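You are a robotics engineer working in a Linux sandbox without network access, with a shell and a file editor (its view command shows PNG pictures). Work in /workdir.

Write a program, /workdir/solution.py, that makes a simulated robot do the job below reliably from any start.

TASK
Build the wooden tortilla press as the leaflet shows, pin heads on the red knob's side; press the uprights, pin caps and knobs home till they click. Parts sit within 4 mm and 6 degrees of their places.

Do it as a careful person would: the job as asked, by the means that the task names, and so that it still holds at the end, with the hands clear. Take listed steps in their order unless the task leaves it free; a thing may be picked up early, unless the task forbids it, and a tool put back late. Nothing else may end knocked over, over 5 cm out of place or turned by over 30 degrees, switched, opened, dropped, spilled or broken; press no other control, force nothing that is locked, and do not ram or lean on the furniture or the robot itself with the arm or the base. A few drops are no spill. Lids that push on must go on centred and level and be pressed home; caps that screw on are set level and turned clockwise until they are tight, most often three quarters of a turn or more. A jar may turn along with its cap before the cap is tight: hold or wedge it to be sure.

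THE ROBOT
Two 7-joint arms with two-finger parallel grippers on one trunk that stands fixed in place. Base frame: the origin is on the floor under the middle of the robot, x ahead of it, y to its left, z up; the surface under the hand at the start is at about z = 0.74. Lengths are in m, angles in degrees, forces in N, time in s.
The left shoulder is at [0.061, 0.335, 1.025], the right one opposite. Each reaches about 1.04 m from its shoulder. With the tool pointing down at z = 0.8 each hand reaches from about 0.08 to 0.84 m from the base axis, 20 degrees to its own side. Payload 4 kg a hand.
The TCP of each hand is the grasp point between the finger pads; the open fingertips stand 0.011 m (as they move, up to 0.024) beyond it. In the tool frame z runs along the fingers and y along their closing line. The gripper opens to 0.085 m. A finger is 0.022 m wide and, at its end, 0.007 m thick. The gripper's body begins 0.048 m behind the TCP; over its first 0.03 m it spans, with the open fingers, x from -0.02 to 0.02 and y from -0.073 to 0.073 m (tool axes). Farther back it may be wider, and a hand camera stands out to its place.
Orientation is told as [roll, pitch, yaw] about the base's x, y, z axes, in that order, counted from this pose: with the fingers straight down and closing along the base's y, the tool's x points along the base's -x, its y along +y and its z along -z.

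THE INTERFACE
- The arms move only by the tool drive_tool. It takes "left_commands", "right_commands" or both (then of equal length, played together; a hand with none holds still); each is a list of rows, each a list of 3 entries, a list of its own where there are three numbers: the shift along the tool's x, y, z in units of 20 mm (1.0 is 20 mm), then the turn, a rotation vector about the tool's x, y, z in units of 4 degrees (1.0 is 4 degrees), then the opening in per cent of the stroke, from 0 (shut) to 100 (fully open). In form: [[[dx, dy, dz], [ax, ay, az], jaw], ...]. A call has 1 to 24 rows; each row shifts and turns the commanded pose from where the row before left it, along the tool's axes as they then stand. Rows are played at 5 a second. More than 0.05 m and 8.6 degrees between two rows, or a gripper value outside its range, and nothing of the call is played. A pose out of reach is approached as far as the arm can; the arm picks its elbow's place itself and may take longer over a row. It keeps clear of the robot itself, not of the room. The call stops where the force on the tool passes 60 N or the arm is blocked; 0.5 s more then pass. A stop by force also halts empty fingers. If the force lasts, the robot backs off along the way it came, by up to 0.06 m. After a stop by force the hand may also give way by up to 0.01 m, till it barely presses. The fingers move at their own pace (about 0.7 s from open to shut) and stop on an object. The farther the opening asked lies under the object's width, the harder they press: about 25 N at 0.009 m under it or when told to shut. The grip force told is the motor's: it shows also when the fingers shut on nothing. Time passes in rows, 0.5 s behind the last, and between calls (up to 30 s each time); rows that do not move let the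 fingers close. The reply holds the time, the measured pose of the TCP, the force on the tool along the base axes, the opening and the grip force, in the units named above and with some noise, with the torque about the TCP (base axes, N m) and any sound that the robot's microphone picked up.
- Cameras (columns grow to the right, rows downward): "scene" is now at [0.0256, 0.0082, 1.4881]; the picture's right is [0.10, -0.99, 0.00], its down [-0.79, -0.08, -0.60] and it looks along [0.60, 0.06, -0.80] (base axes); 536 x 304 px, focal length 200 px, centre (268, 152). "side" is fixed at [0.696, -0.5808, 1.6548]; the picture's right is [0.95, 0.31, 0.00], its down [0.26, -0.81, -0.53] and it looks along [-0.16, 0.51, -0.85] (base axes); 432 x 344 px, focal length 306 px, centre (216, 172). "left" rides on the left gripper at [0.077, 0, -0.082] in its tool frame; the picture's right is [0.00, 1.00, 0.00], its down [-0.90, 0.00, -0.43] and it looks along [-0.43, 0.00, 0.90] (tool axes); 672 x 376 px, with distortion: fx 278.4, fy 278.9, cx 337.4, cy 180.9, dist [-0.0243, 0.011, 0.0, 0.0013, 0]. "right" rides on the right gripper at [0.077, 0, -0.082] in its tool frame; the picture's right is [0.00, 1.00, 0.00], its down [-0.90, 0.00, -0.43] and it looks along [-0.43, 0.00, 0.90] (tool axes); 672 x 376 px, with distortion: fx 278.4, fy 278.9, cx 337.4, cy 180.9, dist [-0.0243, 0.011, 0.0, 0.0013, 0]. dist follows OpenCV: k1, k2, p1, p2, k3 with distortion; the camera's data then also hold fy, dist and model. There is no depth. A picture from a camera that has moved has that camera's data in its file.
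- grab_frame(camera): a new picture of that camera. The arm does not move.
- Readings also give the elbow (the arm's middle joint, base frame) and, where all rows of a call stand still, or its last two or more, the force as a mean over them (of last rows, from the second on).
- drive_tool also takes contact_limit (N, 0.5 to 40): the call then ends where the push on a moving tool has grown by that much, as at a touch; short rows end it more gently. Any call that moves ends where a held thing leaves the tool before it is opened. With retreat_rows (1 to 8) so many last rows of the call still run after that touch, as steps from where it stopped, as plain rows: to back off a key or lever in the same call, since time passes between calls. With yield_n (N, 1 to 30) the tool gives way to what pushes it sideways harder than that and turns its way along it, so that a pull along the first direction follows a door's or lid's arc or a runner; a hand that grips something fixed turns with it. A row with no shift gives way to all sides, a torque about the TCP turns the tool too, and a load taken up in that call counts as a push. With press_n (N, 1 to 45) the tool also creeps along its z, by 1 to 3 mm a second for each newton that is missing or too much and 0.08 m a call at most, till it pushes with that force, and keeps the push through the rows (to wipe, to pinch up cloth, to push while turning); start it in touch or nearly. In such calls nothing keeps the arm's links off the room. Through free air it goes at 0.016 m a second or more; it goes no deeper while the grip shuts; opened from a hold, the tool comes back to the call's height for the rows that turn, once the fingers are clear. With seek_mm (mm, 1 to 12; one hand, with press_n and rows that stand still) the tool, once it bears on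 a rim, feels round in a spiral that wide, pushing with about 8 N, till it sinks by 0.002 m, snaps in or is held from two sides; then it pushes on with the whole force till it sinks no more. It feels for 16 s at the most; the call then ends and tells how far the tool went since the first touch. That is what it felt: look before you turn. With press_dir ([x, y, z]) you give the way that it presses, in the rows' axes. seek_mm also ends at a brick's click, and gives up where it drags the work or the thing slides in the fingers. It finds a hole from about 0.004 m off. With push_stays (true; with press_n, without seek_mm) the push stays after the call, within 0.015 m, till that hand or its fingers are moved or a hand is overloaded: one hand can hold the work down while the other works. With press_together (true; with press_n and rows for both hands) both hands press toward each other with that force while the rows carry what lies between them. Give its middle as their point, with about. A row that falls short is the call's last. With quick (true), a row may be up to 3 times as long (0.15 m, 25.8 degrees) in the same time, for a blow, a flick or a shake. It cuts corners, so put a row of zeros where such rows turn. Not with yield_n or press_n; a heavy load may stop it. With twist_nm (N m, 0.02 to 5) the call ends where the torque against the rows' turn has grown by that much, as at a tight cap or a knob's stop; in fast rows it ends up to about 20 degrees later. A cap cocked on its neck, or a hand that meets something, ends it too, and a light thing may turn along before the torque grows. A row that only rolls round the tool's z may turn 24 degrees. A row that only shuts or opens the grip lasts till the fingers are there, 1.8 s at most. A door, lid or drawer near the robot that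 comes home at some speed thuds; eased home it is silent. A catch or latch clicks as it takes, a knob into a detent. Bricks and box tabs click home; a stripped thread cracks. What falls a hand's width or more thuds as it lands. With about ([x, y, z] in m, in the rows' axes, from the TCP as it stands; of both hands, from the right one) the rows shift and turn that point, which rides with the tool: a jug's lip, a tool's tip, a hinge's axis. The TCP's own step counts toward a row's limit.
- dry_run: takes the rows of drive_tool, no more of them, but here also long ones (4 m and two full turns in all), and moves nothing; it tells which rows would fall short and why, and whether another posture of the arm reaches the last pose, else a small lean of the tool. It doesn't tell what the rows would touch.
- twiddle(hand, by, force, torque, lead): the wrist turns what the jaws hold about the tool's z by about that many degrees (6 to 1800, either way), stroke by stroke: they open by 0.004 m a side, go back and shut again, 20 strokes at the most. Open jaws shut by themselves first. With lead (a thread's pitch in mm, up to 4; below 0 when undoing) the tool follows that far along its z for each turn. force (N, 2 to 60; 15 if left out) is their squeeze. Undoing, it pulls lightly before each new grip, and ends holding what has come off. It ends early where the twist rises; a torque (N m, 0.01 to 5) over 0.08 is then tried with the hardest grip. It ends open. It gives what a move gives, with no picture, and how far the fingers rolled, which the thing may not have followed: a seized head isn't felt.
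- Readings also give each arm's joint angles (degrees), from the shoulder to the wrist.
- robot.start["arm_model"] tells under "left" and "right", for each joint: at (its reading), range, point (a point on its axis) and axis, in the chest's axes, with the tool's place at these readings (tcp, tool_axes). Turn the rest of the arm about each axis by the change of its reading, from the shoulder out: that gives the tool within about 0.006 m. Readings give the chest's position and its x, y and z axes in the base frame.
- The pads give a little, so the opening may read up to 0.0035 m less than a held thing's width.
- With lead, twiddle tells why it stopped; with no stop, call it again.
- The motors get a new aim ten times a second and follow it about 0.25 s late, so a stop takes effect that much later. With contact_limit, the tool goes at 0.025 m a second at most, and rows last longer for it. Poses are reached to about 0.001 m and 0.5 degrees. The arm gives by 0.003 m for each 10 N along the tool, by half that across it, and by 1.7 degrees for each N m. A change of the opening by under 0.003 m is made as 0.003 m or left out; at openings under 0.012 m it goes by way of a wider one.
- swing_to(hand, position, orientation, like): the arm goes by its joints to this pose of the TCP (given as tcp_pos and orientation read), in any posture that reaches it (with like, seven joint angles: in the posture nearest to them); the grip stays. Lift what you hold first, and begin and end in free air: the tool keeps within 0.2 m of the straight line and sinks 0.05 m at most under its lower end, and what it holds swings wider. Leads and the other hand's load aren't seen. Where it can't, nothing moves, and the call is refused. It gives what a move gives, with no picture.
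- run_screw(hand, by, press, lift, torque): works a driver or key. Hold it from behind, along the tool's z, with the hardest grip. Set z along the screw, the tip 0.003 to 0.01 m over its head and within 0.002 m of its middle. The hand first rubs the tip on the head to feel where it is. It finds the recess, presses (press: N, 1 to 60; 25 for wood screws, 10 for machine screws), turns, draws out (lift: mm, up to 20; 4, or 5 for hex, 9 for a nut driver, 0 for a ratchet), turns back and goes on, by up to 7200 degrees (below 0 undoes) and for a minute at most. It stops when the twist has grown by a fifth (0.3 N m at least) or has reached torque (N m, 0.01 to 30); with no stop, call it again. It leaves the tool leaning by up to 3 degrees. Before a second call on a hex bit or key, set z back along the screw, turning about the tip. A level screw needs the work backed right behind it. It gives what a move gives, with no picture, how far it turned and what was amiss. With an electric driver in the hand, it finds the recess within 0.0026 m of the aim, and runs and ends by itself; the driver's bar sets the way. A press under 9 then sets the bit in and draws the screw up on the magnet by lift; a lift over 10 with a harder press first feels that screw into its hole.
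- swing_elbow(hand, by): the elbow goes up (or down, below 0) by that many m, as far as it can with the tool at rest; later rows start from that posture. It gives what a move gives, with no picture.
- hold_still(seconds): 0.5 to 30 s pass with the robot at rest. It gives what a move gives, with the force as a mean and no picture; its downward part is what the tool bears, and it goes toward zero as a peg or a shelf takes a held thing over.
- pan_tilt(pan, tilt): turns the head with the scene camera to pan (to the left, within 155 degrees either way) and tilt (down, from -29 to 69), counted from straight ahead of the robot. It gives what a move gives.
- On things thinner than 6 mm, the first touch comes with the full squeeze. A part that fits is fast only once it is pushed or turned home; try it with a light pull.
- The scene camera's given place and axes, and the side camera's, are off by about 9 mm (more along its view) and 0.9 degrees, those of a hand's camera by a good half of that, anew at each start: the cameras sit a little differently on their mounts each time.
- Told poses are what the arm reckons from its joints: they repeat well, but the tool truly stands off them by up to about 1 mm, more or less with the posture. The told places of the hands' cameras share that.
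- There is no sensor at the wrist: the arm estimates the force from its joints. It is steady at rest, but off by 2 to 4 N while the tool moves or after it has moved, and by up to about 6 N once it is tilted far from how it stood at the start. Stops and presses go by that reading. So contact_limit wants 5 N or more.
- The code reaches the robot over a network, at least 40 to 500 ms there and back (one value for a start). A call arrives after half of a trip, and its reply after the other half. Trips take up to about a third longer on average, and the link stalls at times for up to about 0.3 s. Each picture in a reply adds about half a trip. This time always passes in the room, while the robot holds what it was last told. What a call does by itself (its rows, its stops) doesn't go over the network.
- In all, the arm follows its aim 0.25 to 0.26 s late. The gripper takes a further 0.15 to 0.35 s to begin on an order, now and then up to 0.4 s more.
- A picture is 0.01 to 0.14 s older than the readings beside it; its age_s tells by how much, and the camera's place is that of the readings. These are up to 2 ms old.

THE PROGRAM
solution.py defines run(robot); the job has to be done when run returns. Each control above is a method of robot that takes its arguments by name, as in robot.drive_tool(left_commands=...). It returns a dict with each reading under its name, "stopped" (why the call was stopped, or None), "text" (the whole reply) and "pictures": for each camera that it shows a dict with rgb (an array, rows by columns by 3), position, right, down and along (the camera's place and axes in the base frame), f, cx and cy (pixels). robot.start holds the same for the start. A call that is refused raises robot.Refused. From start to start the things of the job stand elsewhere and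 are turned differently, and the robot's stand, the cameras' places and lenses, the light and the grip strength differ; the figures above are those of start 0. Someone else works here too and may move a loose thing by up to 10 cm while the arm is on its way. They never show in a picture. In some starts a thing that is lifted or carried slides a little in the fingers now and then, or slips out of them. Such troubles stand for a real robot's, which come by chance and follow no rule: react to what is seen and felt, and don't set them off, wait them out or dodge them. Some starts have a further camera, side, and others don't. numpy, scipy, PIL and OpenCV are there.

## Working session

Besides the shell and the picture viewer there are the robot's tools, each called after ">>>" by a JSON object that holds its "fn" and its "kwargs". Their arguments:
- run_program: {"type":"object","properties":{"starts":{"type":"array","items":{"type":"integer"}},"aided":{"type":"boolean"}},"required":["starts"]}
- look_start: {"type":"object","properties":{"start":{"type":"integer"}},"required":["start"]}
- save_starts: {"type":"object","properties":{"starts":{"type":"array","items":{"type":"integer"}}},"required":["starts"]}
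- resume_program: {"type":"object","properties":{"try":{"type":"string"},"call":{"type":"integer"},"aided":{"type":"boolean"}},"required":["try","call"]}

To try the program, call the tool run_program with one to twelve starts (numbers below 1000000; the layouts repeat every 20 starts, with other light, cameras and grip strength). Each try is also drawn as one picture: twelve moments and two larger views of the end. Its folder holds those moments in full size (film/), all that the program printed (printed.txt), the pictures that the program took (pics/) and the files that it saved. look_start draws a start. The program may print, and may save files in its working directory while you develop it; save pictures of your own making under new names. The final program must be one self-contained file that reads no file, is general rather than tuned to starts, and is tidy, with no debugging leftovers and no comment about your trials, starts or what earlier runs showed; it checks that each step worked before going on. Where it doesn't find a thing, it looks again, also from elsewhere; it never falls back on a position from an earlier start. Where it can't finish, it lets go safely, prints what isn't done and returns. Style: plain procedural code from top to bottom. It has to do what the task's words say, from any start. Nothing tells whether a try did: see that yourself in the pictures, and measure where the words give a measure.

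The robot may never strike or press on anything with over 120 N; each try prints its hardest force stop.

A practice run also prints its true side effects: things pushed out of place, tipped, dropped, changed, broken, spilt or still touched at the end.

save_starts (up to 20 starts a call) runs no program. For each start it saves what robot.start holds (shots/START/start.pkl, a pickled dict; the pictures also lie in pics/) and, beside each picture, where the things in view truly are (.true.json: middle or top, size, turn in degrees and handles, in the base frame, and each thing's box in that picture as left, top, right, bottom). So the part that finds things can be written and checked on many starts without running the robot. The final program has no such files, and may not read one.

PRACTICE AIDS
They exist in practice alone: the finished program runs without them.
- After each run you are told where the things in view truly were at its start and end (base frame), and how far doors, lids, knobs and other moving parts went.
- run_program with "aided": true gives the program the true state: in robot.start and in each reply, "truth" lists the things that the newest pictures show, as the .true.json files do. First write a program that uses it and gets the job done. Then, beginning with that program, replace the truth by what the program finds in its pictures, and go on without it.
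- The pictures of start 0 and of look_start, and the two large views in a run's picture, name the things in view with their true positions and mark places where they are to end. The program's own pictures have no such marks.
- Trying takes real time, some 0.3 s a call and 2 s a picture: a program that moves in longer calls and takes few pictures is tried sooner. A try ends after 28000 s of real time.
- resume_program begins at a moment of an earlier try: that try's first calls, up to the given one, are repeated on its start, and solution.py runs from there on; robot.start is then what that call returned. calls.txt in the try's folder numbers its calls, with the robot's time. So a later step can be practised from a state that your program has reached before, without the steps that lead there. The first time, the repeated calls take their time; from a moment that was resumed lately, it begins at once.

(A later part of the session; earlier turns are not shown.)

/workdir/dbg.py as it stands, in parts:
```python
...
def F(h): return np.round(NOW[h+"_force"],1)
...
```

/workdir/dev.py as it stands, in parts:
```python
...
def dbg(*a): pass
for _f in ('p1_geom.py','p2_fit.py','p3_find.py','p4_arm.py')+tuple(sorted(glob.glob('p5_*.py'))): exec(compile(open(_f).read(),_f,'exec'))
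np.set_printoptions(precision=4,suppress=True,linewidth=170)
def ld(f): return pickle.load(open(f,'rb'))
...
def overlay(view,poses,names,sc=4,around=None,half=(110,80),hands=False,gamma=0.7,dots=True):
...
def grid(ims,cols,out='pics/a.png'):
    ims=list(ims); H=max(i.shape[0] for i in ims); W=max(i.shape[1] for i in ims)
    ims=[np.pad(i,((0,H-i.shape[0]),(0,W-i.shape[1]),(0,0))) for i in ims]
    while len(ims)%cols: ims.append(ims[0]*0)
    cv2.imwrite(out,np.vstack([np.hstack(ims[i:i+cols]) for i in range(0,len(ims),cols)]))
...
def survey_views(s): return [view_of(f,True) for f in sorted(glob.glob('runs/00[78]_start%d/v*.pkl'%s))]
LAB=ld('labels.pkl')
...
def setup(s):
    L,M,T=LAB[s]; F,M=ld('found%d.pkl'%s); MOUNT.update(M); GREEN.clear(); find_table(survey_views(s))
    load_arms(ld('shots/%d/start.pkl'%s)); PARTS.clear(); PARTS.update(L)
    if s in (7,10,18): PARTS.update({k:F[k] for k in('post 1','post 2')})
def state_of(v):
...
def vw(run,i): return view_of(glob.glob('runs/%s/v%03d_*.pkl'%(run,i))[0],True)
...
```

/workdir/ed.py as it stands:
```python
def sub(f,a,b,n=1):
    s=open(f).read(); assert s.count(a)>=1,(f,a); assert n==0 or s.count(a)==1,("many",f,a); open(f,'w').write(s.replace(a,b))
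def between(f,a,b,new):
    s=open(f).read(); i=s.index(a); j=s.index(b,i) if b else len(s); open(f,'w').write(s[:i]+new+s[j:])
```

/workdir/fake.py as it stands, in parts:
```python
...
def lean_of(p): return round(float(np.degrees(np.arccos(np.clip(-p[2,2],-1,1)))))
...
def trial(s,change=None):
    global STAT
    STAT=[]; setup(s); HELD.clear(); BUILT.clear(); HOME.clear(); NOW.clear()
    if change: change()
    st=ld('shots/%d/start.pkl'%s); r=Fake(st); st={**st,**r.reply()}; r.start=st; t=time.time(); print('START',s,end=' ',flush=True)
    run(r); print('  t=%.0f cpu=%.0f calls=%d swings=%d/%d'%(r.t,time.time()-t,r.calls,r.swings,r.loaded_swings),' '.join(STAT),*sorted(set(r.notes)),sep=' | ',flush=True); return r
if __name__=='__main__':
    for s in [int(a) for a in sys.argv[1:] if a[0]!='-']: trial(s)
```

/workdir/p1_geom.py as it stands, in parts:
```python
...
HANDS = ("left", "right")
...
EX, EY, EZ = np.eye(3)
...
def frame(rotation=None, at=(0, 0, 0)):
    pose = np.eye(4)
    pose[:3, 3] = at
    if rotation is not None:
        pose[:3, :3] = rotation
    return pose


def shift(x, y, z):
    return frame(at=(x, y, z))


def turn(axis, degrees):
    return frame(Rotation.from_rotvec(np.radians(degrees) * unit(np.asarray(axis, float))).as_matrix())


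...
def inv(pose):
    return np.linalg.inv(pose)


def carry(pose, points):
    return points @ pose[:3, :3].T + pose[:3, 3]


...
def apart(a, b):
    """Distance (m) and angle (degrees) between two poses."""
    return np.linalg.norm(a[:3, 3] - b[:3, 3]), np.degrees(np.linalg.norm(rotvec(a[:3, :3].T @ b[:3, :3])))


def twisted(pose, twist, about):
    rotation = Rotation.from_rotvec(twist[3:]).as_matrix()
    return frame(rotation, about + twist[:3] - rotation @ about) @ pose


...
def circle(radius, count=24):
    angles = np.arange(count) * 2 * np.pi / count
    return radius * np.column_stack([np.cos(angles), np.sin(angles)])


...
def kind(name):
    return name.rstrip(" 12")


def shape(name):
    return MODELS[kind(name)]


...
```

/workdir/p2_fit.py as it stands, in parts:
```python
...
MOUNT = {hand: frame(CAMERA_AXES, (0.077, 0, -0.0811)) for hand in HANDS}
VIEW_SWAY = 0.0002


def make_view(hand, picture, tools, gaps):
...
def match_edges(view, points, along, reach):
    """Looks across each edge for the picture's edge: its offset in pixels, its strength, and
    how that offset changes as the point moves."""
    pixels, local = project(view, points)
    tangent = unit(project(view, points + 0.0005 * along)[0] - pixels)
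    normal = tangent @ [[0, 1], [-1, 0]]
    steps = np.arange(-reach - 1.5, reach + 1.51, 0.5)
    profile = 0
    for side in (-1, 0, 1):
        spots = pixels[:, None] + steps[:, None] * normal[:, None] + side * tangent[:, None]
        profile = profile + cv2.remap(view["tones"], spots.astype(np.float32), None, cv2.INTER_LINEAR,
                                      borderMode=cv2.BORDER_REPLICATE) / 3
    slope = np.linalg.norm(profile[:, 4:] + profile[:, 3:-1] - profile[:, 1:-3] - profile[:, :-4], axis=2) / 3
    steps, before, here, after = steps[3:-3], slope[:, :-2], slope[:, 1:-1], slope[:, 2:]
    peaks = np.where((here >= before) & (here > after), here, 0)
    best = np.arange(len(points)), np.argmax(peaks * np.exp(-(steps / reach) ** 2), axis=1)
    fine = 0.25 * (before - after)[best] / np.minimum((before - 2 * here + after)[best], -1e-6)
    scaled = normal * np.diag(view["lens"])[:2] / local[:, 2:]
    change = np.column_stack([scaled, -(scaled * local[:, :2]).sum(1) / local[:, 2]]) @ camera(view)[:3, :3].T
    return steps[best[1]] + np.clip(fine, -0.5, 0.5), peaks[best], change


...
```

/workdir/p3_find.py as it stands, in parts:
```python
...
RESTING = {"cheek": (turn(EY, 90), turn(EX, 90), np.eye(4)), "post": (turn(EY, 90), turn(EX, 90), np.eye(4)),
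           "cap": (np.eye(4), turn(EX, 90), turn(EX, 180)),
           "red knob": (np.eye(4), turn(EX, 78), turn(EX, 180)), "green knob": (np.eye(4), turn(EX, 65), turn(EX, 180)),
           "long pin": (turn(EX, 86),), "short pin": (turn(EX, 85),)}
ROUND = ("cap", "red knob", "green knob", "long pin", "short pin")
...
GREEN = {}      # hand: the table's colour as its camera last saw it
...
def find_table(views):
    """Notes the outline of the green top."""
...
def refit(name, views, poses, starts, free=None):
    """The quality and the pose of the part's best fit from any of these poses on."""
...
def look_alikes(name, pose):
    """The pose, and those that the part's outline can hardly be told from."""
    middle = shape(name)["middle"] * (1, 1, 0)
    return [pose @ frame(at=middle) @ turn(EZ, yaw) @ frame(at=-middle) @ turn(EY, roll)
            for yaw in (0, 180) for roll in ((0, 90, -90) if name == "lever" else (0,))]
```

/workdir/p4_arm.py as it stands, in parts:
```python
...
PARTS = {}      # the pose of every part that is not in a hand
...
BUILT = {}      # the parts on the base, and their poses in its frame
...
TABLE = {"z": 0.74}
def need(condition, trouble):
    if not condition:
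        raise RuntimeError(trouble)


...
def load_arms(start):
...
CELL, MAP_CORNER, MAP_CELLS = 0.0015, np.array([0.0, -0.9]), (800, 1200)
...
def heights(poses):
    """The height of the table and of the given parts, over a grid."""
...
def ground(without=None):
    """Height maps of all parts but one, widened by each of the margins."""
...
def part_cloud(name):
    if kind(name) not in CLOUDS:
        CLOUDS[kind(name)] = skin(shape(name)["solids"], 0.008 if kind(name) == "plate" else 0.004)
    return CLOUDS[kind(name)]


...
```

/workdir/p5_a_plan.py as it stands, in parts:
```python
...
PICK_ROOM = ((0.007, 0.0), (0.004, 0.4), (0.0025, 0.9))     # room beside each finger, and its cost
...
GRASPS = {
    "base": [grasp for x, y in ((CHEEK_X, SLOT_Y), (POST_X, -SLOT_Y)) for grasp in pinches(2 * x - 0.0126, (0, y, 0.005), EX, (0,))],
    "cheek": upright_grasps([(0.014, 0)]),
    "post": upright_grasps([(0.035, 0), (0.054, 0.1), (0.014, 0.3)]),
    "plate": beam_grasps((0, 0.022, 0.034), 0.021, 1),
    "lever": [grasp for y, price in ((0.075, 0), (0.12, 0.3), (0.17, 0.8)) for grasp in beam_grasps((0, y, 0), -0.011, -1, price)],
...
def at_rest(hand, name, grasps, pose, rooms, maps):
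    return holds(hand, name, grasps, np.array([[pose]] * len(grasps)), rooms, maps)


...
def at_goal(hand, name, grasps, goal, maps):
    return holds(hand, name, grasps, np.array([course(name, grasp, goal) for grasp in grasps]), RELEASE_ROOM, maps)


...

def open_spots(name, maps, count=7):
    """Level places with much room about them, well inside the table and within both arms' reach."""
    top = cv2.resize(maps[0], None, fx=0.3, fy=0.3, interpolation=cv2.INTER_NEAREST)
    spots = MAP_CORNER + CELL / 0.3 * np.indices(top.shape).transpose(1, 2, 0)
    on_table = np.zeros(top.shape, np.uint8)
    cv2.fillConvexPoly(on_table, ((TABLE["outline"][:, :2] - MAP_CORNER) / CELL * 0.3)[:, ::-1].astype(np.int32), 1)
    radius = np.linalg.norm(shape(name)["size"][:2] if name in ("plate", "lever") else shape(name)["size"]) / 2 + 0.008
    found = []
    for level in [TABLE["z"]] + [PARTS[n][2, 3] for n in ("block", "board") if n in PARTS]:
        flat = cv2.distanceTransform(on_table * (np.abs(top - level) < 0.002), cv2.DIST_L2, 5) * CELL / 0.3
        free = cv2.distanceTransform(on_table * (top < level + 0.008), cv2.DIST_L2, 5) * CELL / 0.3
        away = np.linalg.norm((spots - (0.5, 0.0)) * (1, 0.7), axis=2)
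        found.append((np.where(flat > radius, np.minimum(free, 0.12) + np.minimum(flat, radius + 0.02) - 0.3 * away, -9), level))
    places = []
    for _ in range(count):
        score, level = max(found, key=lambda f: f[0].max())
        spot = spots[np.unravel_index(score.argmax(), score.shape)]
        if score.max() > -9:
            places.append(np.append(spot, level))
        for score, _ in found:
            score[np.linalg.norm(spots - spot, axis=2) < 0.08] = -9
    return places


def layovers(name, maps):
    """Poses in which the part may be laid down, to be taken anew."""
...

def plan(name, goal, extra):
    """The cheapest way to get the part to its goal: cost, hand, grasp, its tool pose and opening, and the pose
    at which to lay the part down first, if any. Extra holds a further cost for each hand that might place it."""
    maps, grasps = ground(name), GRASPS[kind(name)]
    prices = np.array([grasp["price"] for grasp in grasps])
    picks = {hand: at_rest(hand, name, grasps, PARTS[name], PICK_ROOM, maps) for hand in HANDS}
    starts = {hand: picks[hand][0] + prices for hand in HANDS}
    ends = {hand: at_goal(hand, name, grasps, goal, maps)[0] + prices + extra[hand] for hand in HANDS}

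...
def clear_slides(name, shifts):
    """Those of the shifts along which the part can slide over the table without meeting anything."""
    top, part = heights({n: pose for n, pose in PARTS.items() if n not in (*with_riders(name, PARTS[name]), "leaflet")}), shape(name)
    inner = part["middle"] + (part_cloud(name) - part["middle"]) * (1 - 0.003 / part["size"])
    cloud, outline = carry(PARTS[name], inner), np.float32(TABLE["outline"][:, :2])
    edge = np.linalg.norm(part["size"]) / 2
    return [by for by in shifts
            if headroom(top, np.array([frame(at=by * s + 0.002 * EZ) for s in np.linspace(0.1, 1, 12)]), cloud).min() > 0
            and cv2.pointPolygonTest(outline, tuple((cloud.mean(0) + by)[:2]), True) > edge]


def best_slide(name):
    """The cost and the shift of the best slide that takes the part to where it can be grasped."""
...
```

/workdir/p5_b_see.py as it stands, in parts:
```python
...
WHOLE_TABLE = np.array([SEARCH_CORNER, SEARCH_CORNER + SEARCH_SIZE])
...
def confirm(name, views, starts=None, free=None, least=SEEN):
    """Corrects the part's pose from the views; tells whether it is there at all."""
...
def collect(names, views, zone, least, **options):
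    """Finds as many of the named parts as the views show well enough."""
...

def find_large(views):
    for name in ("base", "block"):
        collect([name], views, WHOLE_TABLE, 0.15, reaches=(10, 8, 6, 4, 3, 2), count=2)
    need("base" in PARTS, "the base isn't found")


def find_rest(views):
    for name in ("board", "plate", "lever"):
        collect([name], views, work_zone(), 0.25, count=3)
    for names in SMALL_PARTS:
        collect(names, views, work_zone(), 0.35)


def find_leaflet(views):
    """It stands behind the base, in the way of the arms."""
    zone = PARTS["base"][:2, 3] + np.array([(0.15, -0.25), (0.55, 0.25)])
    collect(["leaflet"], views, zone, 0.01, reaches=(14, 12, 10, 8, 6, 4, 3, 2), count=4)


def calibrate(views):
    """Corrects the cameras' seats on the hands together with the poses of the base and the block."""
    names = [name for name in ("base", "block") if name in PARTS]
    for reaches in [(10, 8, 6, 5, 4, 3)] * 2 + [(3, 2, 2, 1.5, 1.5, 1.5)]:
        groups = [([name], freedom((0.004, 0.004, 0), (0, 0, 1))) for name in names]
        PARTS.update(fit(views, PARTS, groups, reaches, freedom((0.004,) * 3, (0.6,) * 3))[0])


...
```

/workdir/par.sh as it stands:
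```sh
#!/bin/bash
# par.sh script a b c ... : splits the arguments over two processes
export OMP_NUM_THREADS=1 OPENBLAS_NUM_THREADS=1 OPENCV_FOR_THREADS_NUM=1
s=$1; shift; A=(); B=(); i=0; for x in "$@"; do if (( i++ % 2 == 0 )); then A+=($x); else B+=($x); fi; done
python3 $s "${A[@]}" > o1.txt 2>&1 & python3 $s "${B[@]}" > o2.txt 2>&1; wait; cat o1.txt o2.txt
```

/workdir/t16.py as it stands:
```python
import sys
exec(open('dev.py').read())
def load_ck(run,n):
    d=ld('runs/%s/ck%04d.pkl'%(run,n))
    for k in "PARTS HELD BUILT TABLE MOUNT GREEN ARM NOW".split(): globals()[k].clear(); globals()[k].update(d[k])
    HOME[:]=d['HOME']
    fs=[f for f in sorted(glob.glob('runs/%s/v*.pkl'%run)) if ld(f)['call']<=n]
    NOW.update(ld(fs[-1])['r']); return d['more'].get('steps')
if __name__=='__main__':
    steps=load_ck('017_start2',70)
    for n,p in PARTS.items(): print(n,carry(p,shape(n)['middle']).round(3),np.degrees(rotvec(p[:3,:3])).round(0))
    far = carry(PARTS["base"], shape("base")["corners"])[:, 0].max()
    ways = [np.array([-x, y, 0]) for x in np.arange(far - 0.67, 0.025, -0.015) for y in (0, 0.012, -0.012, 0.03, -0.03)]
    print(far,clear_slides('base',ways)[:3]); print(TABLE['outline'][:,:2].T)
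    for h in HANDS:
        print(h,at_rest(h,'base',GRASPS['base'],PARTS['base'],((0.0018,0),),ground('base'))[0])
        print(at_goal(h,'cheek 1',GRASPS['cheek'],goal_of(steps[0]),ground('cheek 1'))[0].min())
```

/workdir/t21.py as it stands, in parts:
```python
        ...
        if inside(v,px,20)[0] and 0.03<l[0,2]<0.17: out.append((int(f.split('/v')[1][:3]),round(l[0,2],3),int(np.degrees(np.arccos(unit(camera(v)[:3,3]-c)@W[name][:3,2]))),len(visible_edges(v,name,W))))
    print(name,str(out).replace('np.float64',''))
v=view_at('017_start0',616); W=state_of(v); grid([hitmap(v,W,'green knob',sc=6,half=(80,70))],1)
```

```bash
cd /workdir; cat > t23.py <<'E'
exec(open('fake.py').read().split("if __name__")[0])
MOST_TROUBLES=1
_fetch=fetch
def fetch(part,goal,extra):
    try: return _fetch(part,goal,extra)
    except RuntimeError:
        for name in [n for n in PARTS if kind(n)==part and n not in BUILT]:
            maps,G=ground(name),GRASPS[kind(name)]
            print(name,carry(PARTS[name],shape(name)['middle']),PARTS[name][2,:3].round(1),'block',PARTS['block'][:3,3])
            for h in HANDS:
                p=at_rest(h,name,G,PARTS[name],PICK_ROOM,maps)[0]; e=at_goal(h,name,G,goal,maps)[0]
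                d=lambda c:[(G[k]['width'],lean_of(G[k]['pose']),round(c[k],1)) for k in np.argsort(c)[:6] if np.isfinite(c[k])]
                print(h,'pick',str(d(p)).replace('np.float64',''),'\n   end',str(d(e)).replace('np.float64',''),extra)
            print('slide',best_slide(name),'spots',np.array(open_spots(name,maps)).round(2).tolist())
        top=heights(PARTS); im=np.clip((top-0.73)*2500,0,255).astype(np.uint8)[100:700,150:1000][::-1,::-1]; cv2.imwrite('pics/h%s.png'%S,im)
        raise
for S in map(int,sys.argv[1:]): trial(S)
E
./par.sh t23.py 10 18 6 4;  python3 -c "
import cv2,numpy as np; I=[cv2.resize(cv2.imread('pics/h%d.png'%s),None,fx=.7,fy=.7) for s in (10,18,6,6)]; cv2.imwrite('pics/a.png',np.vstack([np.hstack(I[:2]),np.hstack(I[2:])]))"
```

```text
START 10 post 2 [ 0.6633 -0.3138  0.7474] [-1. -0. -0.] block [ 0.5251 -0.2603  0.768 ]
left pick [] 
   end [(0.036, 0, (0.2)), (0.036, 0, (0.2)), (0.036, 15, (0.2)), (0.036, 15, (0.2)), (0.036, 15, (0.2)), (0.036, 30, (0.3))] {'left': 0.0, 'right': 0.0}
right pick [] 
   end [(0.036, 0, (0.2)), (0.036, 0, (0.2)), (0.036, 0, (0.2)), (0.036, 0, (0.2)), (0.036, 15, (0.2)), (0.036, 15, (0.2))] {'left': 0.0, 'right': 0.0}
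slide (inf, None) spots [[0.48, 0.3, 0.75], [0.57, 0.31, 0.75], [0.5, 0.38, 0.75], [0.58, 0.39, 0.75], [0.75, -0.21, 0.74], [0.75, -0.3, 0.74], [0.72, -0.14, 0.74]]
Trouble: no post can be grasped
    TROUBLE no post can be grasped
Not done: post, lever, short pin, cap, green knob
  t=422 cpu=24 calls=226 swings=5/2 | rch:2.3L rch:0.6 rch:4.2L rch:0.7 lpl:0.6 rlo:1.6 lca:2.4 rre:0.2 rpo:0.3
START 6 post 2 [ 0.7633 -0.2736  0.749 ] [-1.  0.  0.] block [ 0.6252 -0.21    0.768 ]
left pick [] 
   end [(0.036, 15, (0.3)), (0.036, 15, (0.3)), (0.036, 15, (0.3)), (0.036, 30, (0.3)), (0.036, 30, (0.3)), (0.036, 30, (0.3))] {'left': 0.0, 'right': 0.0}
right pick [(0.036, 90, (0.9)), (0.036, 90, (1.0)), (0.036, 110, (1.6)), (0.036, 110, (1.7))] 
   end [(0.036, 0, (0.1)), (0.036, 0, (0.1)), (0.036, 0, (0.1)), (0.036, 0, (0.1)), (0.036, 15, (0.2)), (0.036, 15, (0.2))] {'left': 0.0, 'right': 0.0}
slide (np.float64(0.8811532034323512), array([-0.   , -0.045,  0.   ])) spots [[0.55, 0.39, 0.75], [0.64, 0.39, 0.75], [0.8, 0.14, 0.74], [0.79, 0.06, 0.74], [0.7, 0.43, 0.75], [0.78, -0.02, 0.74], [0.83, -0.22, 0.74]]
Trouble: no post can be grasped
    TROUBLE no post can be grasped
Not done: post, lever, short pin, cap, green knob
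  t=428 cpu=21 calls=235 swings=2/2 | lba:0.1 rch:2.9 rch:3.1L lch:1.0 lpl:0.7 llo:2.7L llo:1.4 rca:3.2 rre:0.3 rpo:0.3 | hit -23 left in ['run_through', 'leave', 'release', 'slide']
START 18     drag cheek 1 [0.    0.025 0.   ]
    drag cheek 2 [ 0.032 -0.032  0.   ]
post 2 [ 0.608  -0.1905  0.7464] [-1. -0.  0.] block [ 0.4782 -0.2563  0.768 ]
left pick [] 
   end [(0.036, 0, (0.2)), (0.036, 0, (0.2)), (0.036, 0, (0.3)), (0.036, 15, (0.3)), (0.036, 0, (0.3)), (0.036, 15, (0.3))] {'left': 0.0, 'right': 0.0}
right pick [] 
   end [(0.036, 15, (0.1)), (0.036, 15, (0.1)), (0.036, 15, (0.1)), (0.036, 0, (0.1)), (0.036, 0, (0.1)), (0.036, 15, (0.1))] {'left': 0.0, 'right': 0.0}
slide (inf, None) spots [[0.5, 0.35, 0.75], [0.42, 0.35, 0.75], [0.7, -0.3, 0.74], [0.7, 0.3, 0.74], [0.7, -0.38, 0.74], [0.64, -0.09, 0.74], [0.57, 0.39, 0.75]]
Trouble: no post can be grasped
    TROUBLE no post can be grasped
Not done: post, lever, short pin, cap, green knob
  t=422 cpu=30 calls=235 swings=2/0 | DRAG lch:1.9L lch:0.8 DRAG rch:2.3L rch:0.9 rpl:0.6 rlo:1.4 lca:2.9 rre:0.2 rpo:0.2
START 4 Trouble: no hand can get to the long pin
    TROUBLE no hand can get to the long pin
Not done: cap, red knob, post, post, lever, short pin, cap, green knob
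  t=355 cpu=23 calls=187 swings=4/2 | lba:0.3 rch:0.6 rch:2.5L rch:0.8 lpl:0.6 rlo:1.5 rca:16.3L rca:14.1
```

View /workdir/pics/a.png

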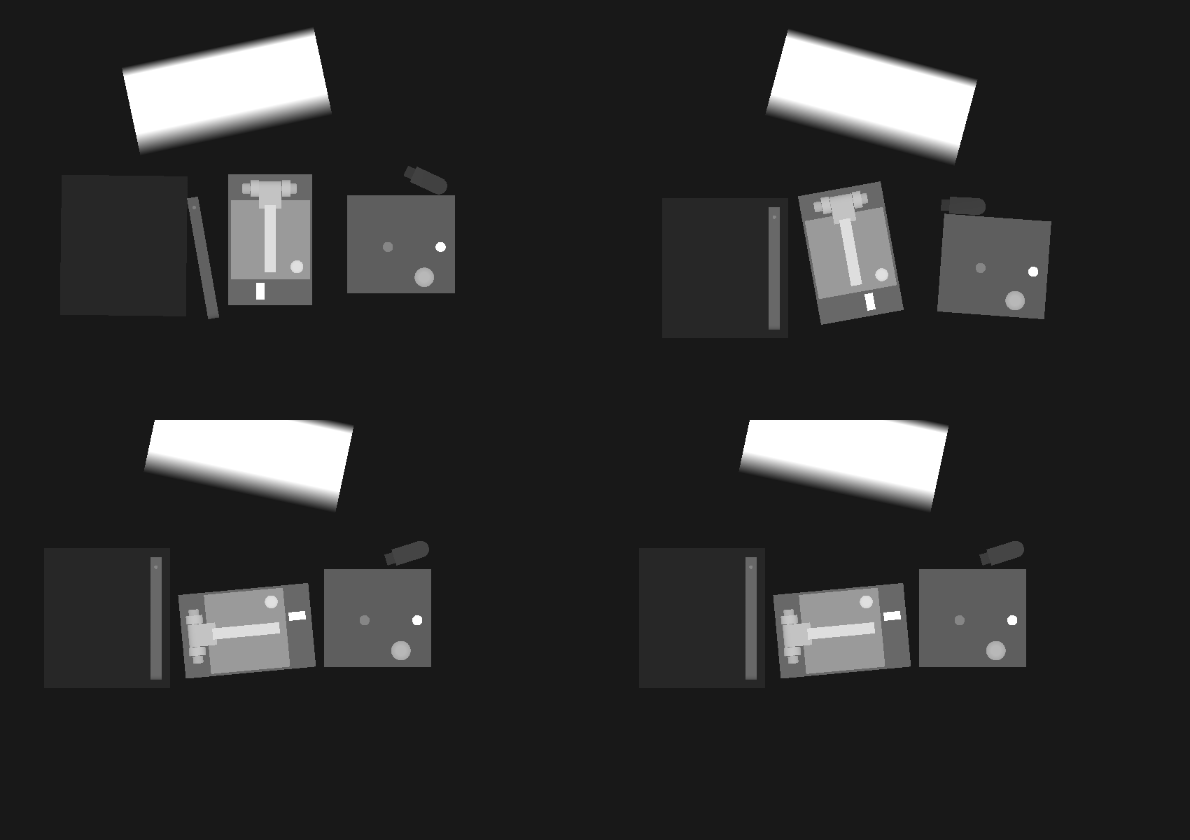

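```bash
cd /workdir; cat t5.py; python3 - <<'E'
exec(open('dev.py').read())
for s in range(20):
    setup(s); o=TABLE['outline']; print(s,o[:,0].min().round(2),o[:,0].max().round(2),o[:,1].min().round(2),end=' | ')
E
```

```text
exec(open('dev.py').read())
M0={h:MOUNT[h].copy() for h in HANDS}
def err(n,p,L):
    best=(9,0)
    for m in L:
        if kind(m)!=kind(n): continue
        d=np.linalg.norm(carry(p,shape(n)['middle'])-carry(L[m],shape(n)['middle']))
        ax=2 if kind(n) in('cheek','post','cap','red knob','green knob','long pin','short pin') else 1
        c=p[:3,ax]@L[m][:3,ax]
        if n=='board': c=abs(c)
        best=min(best,(d,np.degrees(np.arccos(np.clip(c,-1,1)))))
    return best
for s in map(int,sys.argv[1:]):
    L,M,T=LAB[s]; MOUNT.update({h:M0[h].copy() for h in HANDS}); GREEN.clear(); V=survey_views(s); t0=time.time()
    find_table(V); P={}; zone=np.array([SEARCH_CORNER,SEARCH_CORNER+SEARCH_SIZE]); msg=[]
    def do(names,zone,**k):
        names=list(names)
        while names:
            q,n,p=search(names,V,P,zone,**k)
            if n is None: msg.append('MISS '+str(names)); break
            P[n]=p; names.remove(n); Q[n]=q
    Q={}
    do(['base'],zone,reaches=(10,8,6,4,3,2),count=2); do(['block'],zone,reaches=(10,8,6,4,3,2),count=2)
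    for re in ((10,8,6,5,4,3),(3,2,2,1.5)):
        P,q=fit(V,P,[([n],freedom((.004,.004,0),(0,0,1))) for n in P],re,mounts=freedom((.004,)*3,(.6,)*3))
    do(['leaflet'],np.array([P['base'][:2,3]+(.2,-.25),P['base'][:2,3]+(.5,.25)]),count=1)
    for n in('board','plate','lever'): do([n],zone,count=3)
    zone[1,1]=P['board'][1,3]+.18
    t1=time.time()
    for g in (['cheek 1','cheek 2','post 1','post 2'],['long pin','short pin'],['cap 1','cap 2'],['red knob'],['green knob']): do(g,zone)
    for n in P:
        d,a=err(n,P[n],L); msg.append(('%s %d'%(n[:2]+n[-1]*(n[-1] in '12'),Q[n]*100))+(' !!%d/%d'%(d*1000,a) if d>.012 or a>8 else ''))
    print(s,'%.0f+%.0fs'%(t1-t0,time.time()-t1),', '.join(msg),flush=True)
    pickle.dump((P,dict(MOUNT)),open('found%d.pkl'%s,'wb'))
0 0.38 0.93 -0.55 | 1 0.43 0.93 -0.45 | 2 0.43 0.92 -0.61 | 3 0.27 0.92 -0.55 | 4 0.38 0.93 -0.5 | 5 0.28 0.92 -0.5 | 6 0.43 0.93 -0.45 | 7 0.28 0.92 -0.5 | 8 0.32 0.93 -0.45 | 9 0.23 0.93 -0.39 | 10 0.33 0.93 -0.49 | 11 0.23 0.92 -0.45 | 12 0.32 0.92 -0.45 | 13 0.27 0.93 -0.56 | 14 0.28 0.92 -0.6 | 15 0.2 0.93 -0.54 | 16 0.37 0.93 -0.54 | 17 0.43 0.93 -0.39 | 18 0.28 0.93 -0.49 | 19 0.38 0.93 -0.55 | 
```

```bash
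cd /workdir; cat > e.py <<'E'
from ed import *
between('p5_a_plan.py','def open_spots','def plan(','''def layovers(name, maps, count=12):
    """Poses in which the part may be laid down, to be taken anew: on level places with much room about them,
    well inside the table and near to both arms."""
    part, cell = shape(name), CELL / 0.3
    top = cv2.resize(maps[0], None, fx=0.3, fy=0.3, interpolation=cv2.INTER_NEAREST)
    spots = MAP_CORNER + cell * np.indices(top.shape).transpose(1, 2, 0)
    on_table = np.zeros(top.shape, np.uint8)
    cv2.fillConvexPoly(on_table, ((TABLE["outline"][:, :2] - MAP_CORNER) / cell)[:, ::-1].astype(np.int32), 1)
    on_table = cv2.erode(on_table, np.ones((9, 9)))
    away, places = np.linalg.norm((spots - (0.5, 0.0)) * (1, 0.7), axis=2), []
    for level in [TABLE["z"]] + [PARTS[n][2, 3] for n in ("block", "board") if n in PARTS]:
        flat = cv2.distanceTransform(on_table * (np.abs(top - level) < 0.002), cv2.DIST_L2, 5) * cell
        free = cv2.distanceTransform(np.uint8(top < level + 0.008), cv2.DIST_L2, 5) * cell
        score = np.minimum(free, 0.12) + np.minimum(flat, np.linalg.norm(part["size"]) / 2 + 0.025) - 0.3 * away
        places.append((np.where(flat > np.median(part["size"]) / 2 + 0.01, score, -9), level, flat))
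    poses = []
    for _ in range(count):
        score, level, flat = max(places, key=lambda place: place[0].max())
        spot = spots[np.unravel_index(score.argmax(), score.shape)]
        for rest in RESTING.get(kind(name), [np.eye(4)])[:2] if score.max() > -9 else ():
            under = -((part["corners"] - part["middle"]) @ rest[2, :3]).min()
            for yaw in [0] if kind(name) in ROUND and rest[2, 2] > 0.99 else range(0, 360, 30):
                pose = frame(at=np.append(spot, level + under)) @ turn(EZ, yaw) @ rest @ frame(at=-part["middle"])
                cells = np.round((carry(pose, part_cloud(name))[:, :2] - MAP_CORNER) / cell).astype(int)
                if flat[tuple(cells.T)].min() > 0.007:
                    poses.append(pose)
        for score, _, _ in places:
            score[np.linalg.norm(spots - spot, axis=2) < 0.07] = -9
    return poses


''')
sub('p5_a_plan.py','by * s + 0.002 * EZ','by * s + 0.003 * EZ')
E
python3 e.py; cat > t5.py <<'E'
exec(open('dev.py').read())
M0={h:MOUNT[h].copy() for h in HANDS}
def err(n,p,L):
    best=(9,0)
    for m in L:
        if kind(m)!=kind(n): continue
        d=np.linalg.norm(carry(p,shape(n)['middle'])-carry(L[m],shape(n)['middle']))
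        ax=2 if kind(n) in('cheek','post','cap','red knob','green knob','long pin','short pin') else 1
        c=p[:3,ax]@L[m][:3,ax]
        if n=='board': c=abs(c)
        best=min(best,(d,np.degrees(np.arccos(np.clip(c,-1,1)))))
    return best
Q={}
def dbg(*a):
    if a[0] in('found','confirm'): Q[a[1]]=a[2]
for s in map(int,sys.argv[1:]):
    L,M,T=LAB[s]; MOUNT.update({h:M0[h].copy() for h in HANDS}); GREEN.clear(); V=survey_views(s); t0=time.time(); PARTS.clear(); Q.clear()
    find_table(V); find_large(V); calibrate(V)
    for n in list(PARTS): confirm(n,V,look_alikes(n,PARTS[n]))
    find_leaflet(V); find_rest(V); msg=[]; P=dict(PARTS)
    if s in (1,2): P['leaflet']=shift(0.94+0.02*(s==1),P['base'][1,3],0.8725)@turn(EZ,-90)@frame(at=-shape('leaflet')['middle'])
    for n in P:
        d,a=err(n,P[n],L); msg.append(('%s %d'%(n[:2]+n[-1]*(n[-1] in '12'),Q[n]*100))+(' !!%d/%d'%(d*1000,a) if (d>.012 or a>8) and d<8 else ''))
    print(s,len(P),'%.0fs'%(time.time()-t0),', '.join(msg),flush=True)
    pickle.dump((P,dict(MOUNT)),open('found%d.pkl'%s,'wb'))
E
./par.sh t5.py $(seq 0 19)
```

```text
0 16 23s ba 98, bl 83, le 79, bo 54, pl 79, le 95, po1 91, po2 90, ch1 90, ch2 84, lo 84, sh 85, ca1 80, ca2 78, re 81, gr 85
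2 16 21s ba 95, bl 95, le 80, bo 63, pl 82, le 90, po1 90, po2 83, ch1 81, ch2 79, lo 81, sh 76, ca1 84, ca2 83, re 89, gr 90
4 16 23s ba 66, bl 63, le 67, bo 61, pl 71, le 57, po1 61, po2 60, ch1 60, ch2 57, sh 73, lo 65, ca1 53, ca2 46, re 51, gr 46
6 16 20s ba 97, bl 82, le 78, bo 56, pl 82, le 93, po1 93, ch1 92, ch2 91, po2 82, lo 85, sh 75, ca1 89, ca2 87, re 92, gr 91
8 16 24s ba 95, bl 89, le 76, bo 71, pl 85, le 93, ch1 84, po1 82, po2 79, ch2 76, lo 82, sh 69, ca1 85, ca2 84, re 73, gr 59
10 16 22s ba 98, bl 87, le 71, bo 74, pl 77, le 91, ch1 88, po1 87, ch2 84, po2 76 !!3/27, sh 75, lo 69, ca1 74, ca2 73, re 64, gr 57
12 16 22s ba 95, bl 77, le 85, bo 81, pl 66, le 86, ch1 86, po1 83, po2 78, ch2 78, lo 81, sh 74, ca1 82, ca2 77, re 68, gr 57
14 16 25s ba 65, bl 69, le 49, bo 35, pl 36, le 45 !!10/179, po1 90, ch1 83, ch2 77, po2 61, lo 71, sh 70, ca1 84, ca2 71, re 83, gr 71
16 16 23s ba 97, bl 88, le 78, bo 77, pl 77, le 92, po1 87, po2 86, ch1 85, ch2 84, lo 82, sh 77, ca1 81, ca2 80, re 80, gr 72
18 16 26s ba 99, bl 88, le 61, bo 77, pl 70, le 95, po1 93, ch1 88, po2 85 !!1/165, ch2 75, lo 86, sh 76, ca1 80, ca2 77, re 88, gr 71
1 16 21s ba 92, bl 87, le 85 !!36/5, bo 70, pl 68, le 89, po1 80, ch1 82, po2 76, ch2 74, lo 81, sh 71, ca1 80, ca2 76, re 86, gr 76
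3 16 19s ba 99, bl 84, le 82, bo 83, pl 84, le 96, po1 90, ch1 76, po2 65, ch2 56, lo 77, sh 72, ca1 83, ca2 82, re 76, gr 66
5 16 17s ba 96, bl 85, le 69, bo 75, pl 76, le 90, po1 92, po2 86, ch1 85, ch2 80, lo 83, sh 72, ca1 78, ca2 75, re 65, gr 66
7 16 23s ba 91, bl 81, le 86, bo 71, pl 78, le 88, po1 88, ch1 86, ch2 83, po2 80, lo 76, sh 74, ca1 81, ca2 80, re 67, gr 60
9 16 20s ba 92, bl 81, le 52, bo 75, pl 77, le 93, po1 89, po2 86, ch1 83, ch2 78, sh 77, lo 61, ca1 82, ca2 80, re 76, gr 60
11 16 24s ba 95, bl 82, le 55, bo 82, pl 71, le 90, ch1 87, po1 86, po2 85, ch2 90, lo 84, sh 79, ca1 77, ca2 68, re 78, gr 65
13 16 22s ba 95, bl 91, le 72, bo 72, pl 72, le 89, po1 87, po2 86, ch1 81, ch2 80, lo 80, sh 74, ca1 83, ca2 75, re 86, gr 74
15 16 24s ba 77, bl 71, le 59, bo 46, pl 59, le 62, po1 88, ch1 75, ch2 66, po2 64, lo 82, sh 80, ca1 58, ca2 49, re 57, gr 76
17 16 29s ba 96, bl 86, le 83, bo 51, pl 78, le 87, po1 90, ch1 86, ch2 86, po2 74, lo 78, sh 69, ca1 86, ca2 84, re 85, gr 77
19 16 22s ba 91, bl 93, le 83, bo 67, pl 72, le 89, po1 81, po2 79, ch1 82, ch2 68, sh 81, lo 76, ca1 72, ca2 68, re 67, gr 55
```

```bash
cd /workdir; cat > t24.py <<'E'
exec(open('dev.py').read())
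M0={h:MOUNT[h].copy() for h in HANDS}
for s in map(int,sys.argv[1:]):
    L,M,T=LAB[s]; MOUNT.update({h:M0[h].copy() for h in HANDS}); GREEN.clear(); V=survey_views(s); PARTS.clear()
    find_table(V); find_large(V)
    for k in range(3):
        calibrate(V)
        print(s,k,[[round(float(refit(n,[v],PARTS,[PARTS[n]],np.zeros((6,6)))[0]),2) for v in V] for n in('base','block')],[(((inv(M[h])@MOUNT[h])[:3,3]*1000).round(1).tolist()) for h in HANDS],[np.round(np.array(apart(PARTS[n],L[n]))*(1000,1),1).tolist() for n in PARTS])
    grid([overlay(v,PARTS,list(PARTS),sc=0.9) for v in V],2,'pics/c%d.png'%s)
E
./par.sh t24.py 4 14 15
```

```text
4 0 [[0.41, 0.97, 0.97, 0.96, 0.11, 0.21], [0.65, 0.0, 0.33, 0.31, 0.79, 0.82]] [[-10.1, -1.3, -1.4], [3.1, 2.1, 0.1]] [[5.4, 0.1], [4.0, 0.2]]
4 1 [[0.95, 0.97, 0.97, 0.96, 0.96, 0.94], [0.84, 0.0, 0.85, 0.8, 0.82, 0.82]] [[-6.1, 0.2, -1.5], [-0.5, -0.9, -0.0]] [[1.5, 0.1], [1.8, 0.1]]
4 2 [[0.95, 0.97, 0.97, 0.96, 0.96, 0.94], [0.84, 0.0, 0.85, 0.8, 0.82, 0.82]] [[-6.1, 0.1, -1.5], [-0.4, -1.1, -0.0]] [[1.7, 0.1], [2.0, 0.1]]
15 0 [[0.97, 0.48, 0.5, 0.57, 0.95, 0.97], [0.89, 0.0, 0.3, 0.04, 0.71, 0.88]] [[4.0, 0.5, 0.7], [-6.8, -2.3, -0.3]] [[7.5, 0.0], [7.0, 0.0]]
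15 1 [[0.97, 0.52, 0.53, 0.55, 0.95, 0.97], [0.89, 0.0, 0.3, 0.05, 0.71, 0.88]] [[4.9, -1.1, 0.7], [-7.1, -1.7, -0.3]] [[7.7, 0.0], [7.2, 0.0]]
15 2 [[0.97, 0.31, 0.5, 0.46, 0.95, 0.97], [0.9, 0.0, 0.29, 0.05, 0.7, 0.88]] [[8.6, -3.9, -0.3], [-8.3, -0.9, -0.4]] [[8.8, 0.0], [8.1, 0.0]]
14 0 [[0.93, 0.0, 0.46, 0.27, 0.92, 0.97], [0.85, 0.0, 0.17, 0.1, 0.65, 0.74]] [[5.7, 0.5, 5.2], [-4.4, -7.3, 0.0]] [[7.5, 0.0], [7.5, 0.1]]
14 1 [[0.92, 0.01, 0.45, 0.26, 0.92, 0.97], [0.85, 0.0, 0.17, 0.1, 0.65, 0.73]] [[7.2, 1.8, 3.7], [-5.0, -7.8, 0.1]] [[8.2, 0.0], [8.1, 0.1]]
14 2 [[0.89, 0.11, 0.39, 0.28, 0.91, 0.97], [0.85, 0.0, 0.26, 0.09, 0.66, 0.71]] [[15.3, 7.4, -1.5], [-7.6, -9.9, 0.0]] [[11.1, 0.0], [11.0, 0.1]]
```

View /workdir/pics/c14.png

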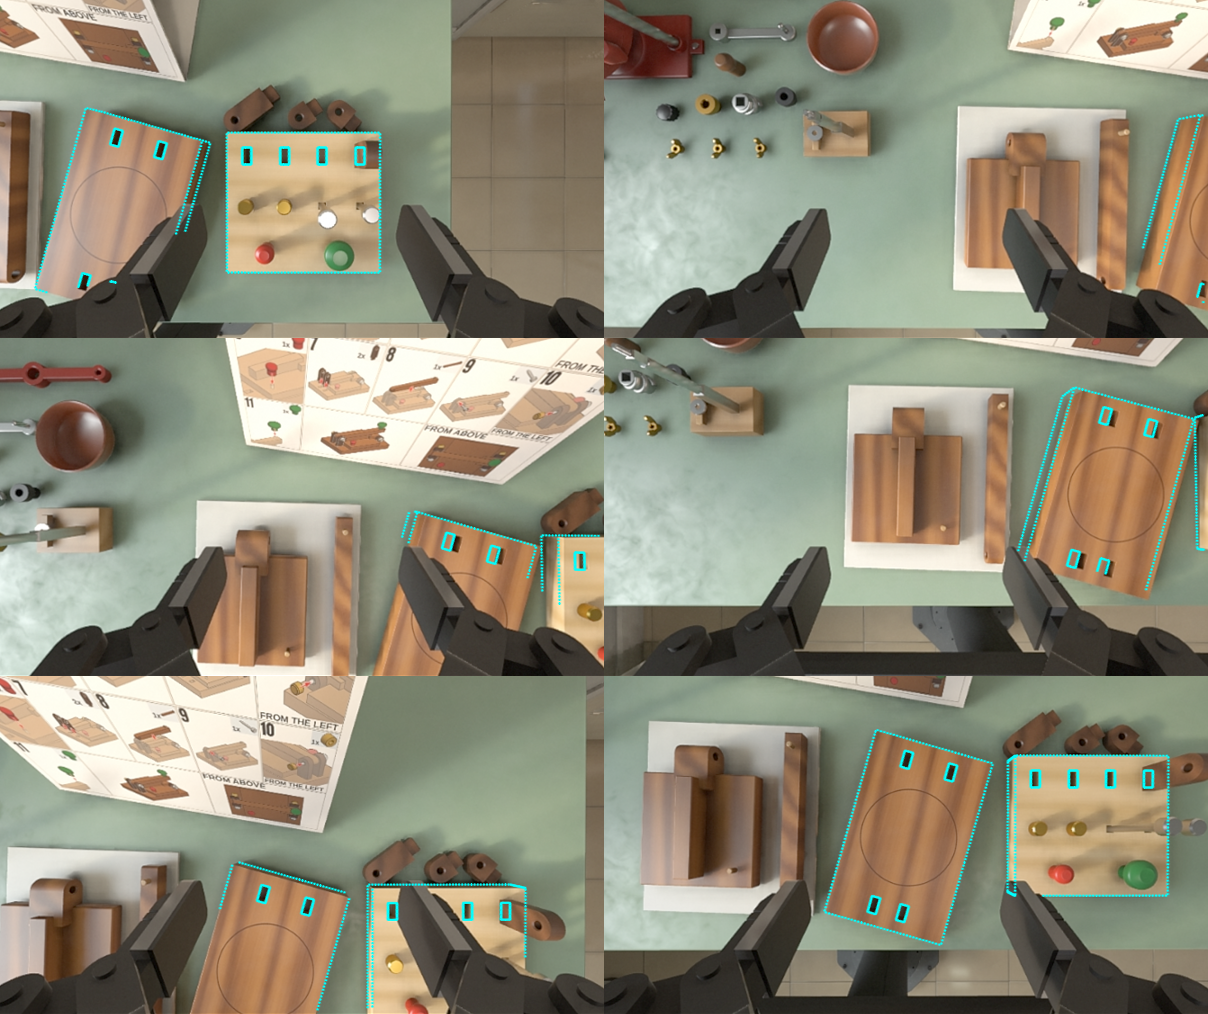

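```bash
cd /workdir; cat > e.py <<'E'
from ed import *
sub('p2_fit.py','''    best = np.arange(len(points)), np.argmax(peaks * np.exp(-(steps / reach) ** 2), axis=1)
''','''    likely = np.exp(-(steps / reach) ** 2)
    if reach > WIDE:
        shifts = normal @ np.vstack([circle(radius, 6 * radius + 1) for radius in range(reach)]).T
        votes = np.take_along_axis(np.minimum(here, 0.12), np.round(2 * (shifts - steps[0])).astype(int), 1).sum(0)
        likely = np.exp(-((steps - shifts[:, votes.argmax(), None]) / 2.5) ** 2)
    best = np.arange(len(points)), np.argmax(peaks * likely, axis=1)
''')
sub('p2_fit.py','''VIEW_SWAY = 0.0002
''','''VIEW_SWAY = 0.0002
WIDE = 12       # pixels; edges that may be farther off than this are matched all together
''')
sub('p5_b_see.py','for reaches in [(10, 8, 6, 5, 4, 3)] * 2 + [(3, 2, 2, 1.5, 1.5, 1.5)]:','for reaches in [(24, 20, 16, 13, 8, 5, 3), (13, 13, 6, 4, 3, 2), (3, 2, 2, 1.5, 1.5, 1.5)]:')
E
python3 e.py; cat > t24.py <<'E'
exec(open('dev.py').read())
M0={h:MOUNT[h].copy() for h in HANDS}
for s in map(int,sys.argv[1:]):
    L,M,T=LAB[s]; MOUNT.update({h:M0[h].copy() for h in HANDS}); GREEN.clear(); V=survey_views(s); PARTS.clear()
    find_table(V); find_large(V); t=time.time()
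    calibrate(V); t=time.time()-t
    print(s,[[round(float(refit(n,[v],PARTS,[PARTS[n]],np.zeros((6,6)))[0]),2) for v in V] for n in('base',)],[np.round(np.array(apart(PARTS[n],L[n]))*(1000,1),1).tolist() for n in PARTS],round(t,1))
E
./par.sh t24.py $(seq 0 19); ls runs | tr '\n' ' '
```

```text
0 [[0.97, 0.97, 0.96, 0.96, 0.94, 0.93]] [[2.0, 0.0], [2.0, 0.0]] 1.0
2 [[0.97, 0.78, 0.96, 0.88, 0.97, 0.95]] [[1.7, 0.0], [2.2, 180.0]] 0.6
4 [[0.96, 0.97, 0.97, 0.96, 0.96, 0.94]] [[1.7, 0.1], [2.0, 0.1]] 1.0
6 [[0.94, 0.94, 0.97, 0.94, 0.93, 0.96]] [[1.8, 0.0], [1.8, 0.0]] 0.7
8 [[0.84, 0.96, 0.95, 0.93, 0.92, 0.97]] [[1.4, 0.0], [1.4, 0.0]] 0.7
10 [[0.93, 0.97, 0.96, 0.97, 0.91, 0.97]] [[4.1, 0.0], [4.2, 180.0]] 0.7
12 [[0.91, 0.96, 0.97, 0.95, 0.89, 0.89]] [[4.0, 0.0], [4.0, 0.0]] 0.7
14 [[0.95, 0.73, 0.77, 0.8, 0.92, 0.97]] [[5.4, 0.0], [5.3, 0.1]] 0.6
16 [[0.97, 0.96, 0.96, 0.91, 0.91, 0.93]] [[3.3, 0.0], [3.1, 0.0]] 0.7
18 [[0.96, 0.97, 0.95, 0.97, 0.94, 0.97]] [[2.9, 0.0], [2.7, 0.0]] 0.7
1 [[0.94, 0.77, 0.91, 0.86, 0.97, 0.91]] [[3.0, 0.0], [3.0, 0.1]] 0.7
3 [[0.96, 0.94, 0.96, 0.97, 0.93, 0.97]] [[1.1, 0.0], [1.1, 0.0]] 0.6
5 [[0.96, 0.94, 0.82, 0.95, 0.94, 0.96]] [[7.4, 0.0], [7.4, 0.1]] 1.0
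7 [[0.93, 0.84, 0.93, 0.92, 0.65, 0.97]] [[3.1, 0.0], [3.0, 0.0]] 0.6
9 [[0.8, 0.81, 0.83, 0.95, 0.9, 0.96]] [[5.5, 0.0], [5.4, 0.0]] 0.7
11 [[0.93, 0.86, 0.87, 0.95, 0.85, 0.96]] [[2.2, 0.0], [2.3, 0.0]] 0.6
13 [[0.97, 0.89, 0.94, 0.91, 0.8, 0.97]] [[4.1, 0.0], [4.3, 0.0]] 0.9
15 [[0.97, 0.96, 0.93, 0.97, 0.96, 0.97]] [[5.2, 0.0], [4.7, 0.0]] 0.7
17 [[0.92, 0.86, 0.97, 0.91, 0.96, 0.95]] [[5.2, 0.0], [5.1, 0.0]] 0.7
19 [[0.96, 0.72, 0.89, 0.78, 0.96, 0.96]] [[2.0, 0.0], [2.1, 0.0]] 1.0
002_start1 003_start3 004_start4 005_start4 006_start7 007_start0 007_start1 007_start2 007_start3 007_start4 007_start5 007_start6 007_start7 007_start8 007_start9 008_start10 008_start11 008_start12 008_start13 008_start14 008_start15 008_start16 008_start17 008_start18 008_start19 009_start9 010_start0 010_start15 011_start0 011_start15 012_start0 012_start15 012_start3 013_start0 014_start0 015_start0 016_start1 016_start4 017_start0 017_start2 
```

```bash
cd /workdir; cat > t25.py <<'E'
exec(open('t16.py').read().split("if __name__")[0])
M0={h:MOUNT[h].copy() for h in HANDS}
rng=np.random.default_rng(1)
for run in sys.argv[1:]:
    V=[vw(run,i) for i in range(14)]; ref=ld(glob.glob('runs/%s/v014*'%run)[0]); out=[]
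    for k in range(4):
        for h in HANDS: MOUNT[h]=ref['mount'][h]@twisted(np.eye(4),np.append(rng.normal(0,.004,3),np.radians(rng.normal(0,.6,3))),np.zeros(3))
        GREEN.clear(); PARTS.clear()
        for v in V: v.pop('likeness',None)
        find_table(V[:6]); find_large(V[:6]); calibrate(V[:6]); calibrate(V)
        out.append([round(float(min(refit('base',[v],PARTS,[PARTS['base']],np.zeros((6,6)))[0] for v in V[6:])),2)]+[round(float(apart(MOUNT[h],ref['mount'][h])[0]*1000),1) for h in HANDS])
    print(run,out)
E
./par.sh t25.py 009_start9 012_start15 012_start3 016_start1 016_start4 017_start2
```

```text
009_start9 [[0.78, 1.3, 1.1], [0.78, 1.3, 1.1], [0.78, 1.3, 1.1], [0.78, 1.3, 1.1]]
012_start3 [[0.96, 0.0, 0.0], [0.96, 0.0, 0.0], [0.96, 0.0, 0.0], [0.96, 0.0, 0.0]]
Traceback (most recent call last):
  File "/workdir/t25.py", line 10, in <module>
    find_table(V[:6]); find_large(V[:6]); calibrate(V[:6]); calibrate(V)
                       ~~~~~~~~~~^^^^^^^
  File "p5_b_see.py", line 93, in find_large
    need("base" in PARTS, "the base isn't found")
    ~~~~^^^^^^^^^^^^^^^^^^^^^^^^^^^^^^^^^^^^^^^^^
  File "p4_arm.py", line 16, in need
    raise RuntimeError(trouble)
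RuntimeError: the base isn't found
012_start15 [[0.69, 0.2, 0.1], [0.69, 0.2, 0.1], [0.69, 0.2, 0.1], [0.7, 0.2, 0.1]]
016_start1 [[0.74, 0.0, 0.0], [0.74, 0.0, 0.0], [0.74, 0.0, 0.0], [0.74, 0.0, 0.0]]
017_start2 [[0.92, 0.0, 0.0], [0.92, 0.0, 0.0], [0.63, 0.3, 0.1], [0.92, 0.0, 0.0]]
```

```bash
cd /workdir; cat > e.py <<'E'
from ed import *
between('p5_b_see.py','def find_large','def find_rest','''def find_large(views):
    """Finds the base and the block, by one camera at a time, since the two may not agree yet."""
    for least in (0.5, 0.2):
        for own in filter(None, ([view for view in views if view["hand"] == hand] for hand in HANDS[::-1])):
            for name in ("base", "block"):
                collect([name], own, WHOLE_TABLE, least, reaches=(16, 10, 6, 4, 3, 2), count=2)
    need("base" in PARTS, "the base isn't found")


''')
sub('dev.py',"""    load_arms(ld('shots/%d/start.pkl'%s)); PARTS.clear(); PARTS.update(L)
    if s in (7,10,18): PARTS.update({k:F[k] for k in('post 1','post 2')})""","""    load_arms(ld('shots/%d/start.pkl'%s)); PARTS.clear(); PARTS.update(F)""")
E
python3 e.py; ./par.sh t25.py 009_start9 012_start15 016_start4 017_start2;  ./par.sh t5.py $(seq 0 19) | cut -c1-150 | awk '{m=100; for(i=5;i<=NF;i++){v=$i+0; if(v>0&&v<m)m=v}; print $1,$2,$3,$5,$7,"min",m, (index($0,"!!")?$0:"")}'
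```

```text
009_start9 [[0.78, 1.3, 1.1], [0.78, 1.3, 1.1], [0.78, 1.3, 1.1], [0.78, 1.3, 1.1]]
016_start4 [[0.49, 0.1, 0.1], [0.5, 0.1, 0.1], [0.49, 0.1, 0.1], [0.49, 0.1, 0.1]]
012_start15 [[0.69, 0.2, 0.1], [0.69, 0.2, 0.1], [0.69, 0.2, 0.1], [0.69, 0.2, 0.1]]
017_start2 [[0.92, 0.0, 0.0], [0.92, 0.0, 0.0], [0.92, 0.0, 0.0], [0.92, 0.0, 0.0]]
0 16 23s 98, 83, min 54 0 16 23s ba 98, bl 83, le 81 !!12/0, bo 54, pl 79, le 95, po1 91, ch1 90, po2 90, ch2 85, lo 84, sh 85, ca1 81, ca2 74, re 85, gr 85
2 16 19s 95, 95, min 63 
4 16 15s 98, 85, min 64 
6 16 14s 97, 82, min 56 
8 16 16s 95, 89, min 58 
10 16 18s 98, 87, min 58 10 16 18s ba 98, bl 87, le 71, bo 74, pl 77, le 91, ch1 89, po1 87, ch2 84, po2 76 !!3/27, sh 75, lo 71, ca1 73, ca2 73, re 64, gr 58
12 16 19s 95, 76, min 58 
14 16 18s 90, 79, min 62 
16 16 15s 97, 88, min 72 
18 16 20s 99, 88, min 62 18 16 20s ba 99, bl 88, le 62, bo 77, pl 70, le 94, po1 93, ch1 88, po2 85 !!2/165, ch2 75, lo 86, sh 76, ca1 79, ca2 78, re 85, gr 71
1 16 25s 92, 87, min 67 1 16 25s ba 92, bl 87, le 85 !!36/5, bo 70, pl 67, le 89, ch1 81, po1 80, po2 76, ch2 74, lo 81, sh 72, ca1 80, ca2 77, re 85, gr 77
3 16 16s 99, 85, min 50 
5 16 15s 96, 85, min 65 
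7 16 16s 92, 81, min 60 
9 16 21s 93, 81, min 52 
11 16 23s 95, 81, min 55 
13 16 21s 95, 91, min 72 
15 16 18s 98, 85, min 59 
17 16 20s 96, 87, min 51 
19 16 15s 93, 91, min 58 
```

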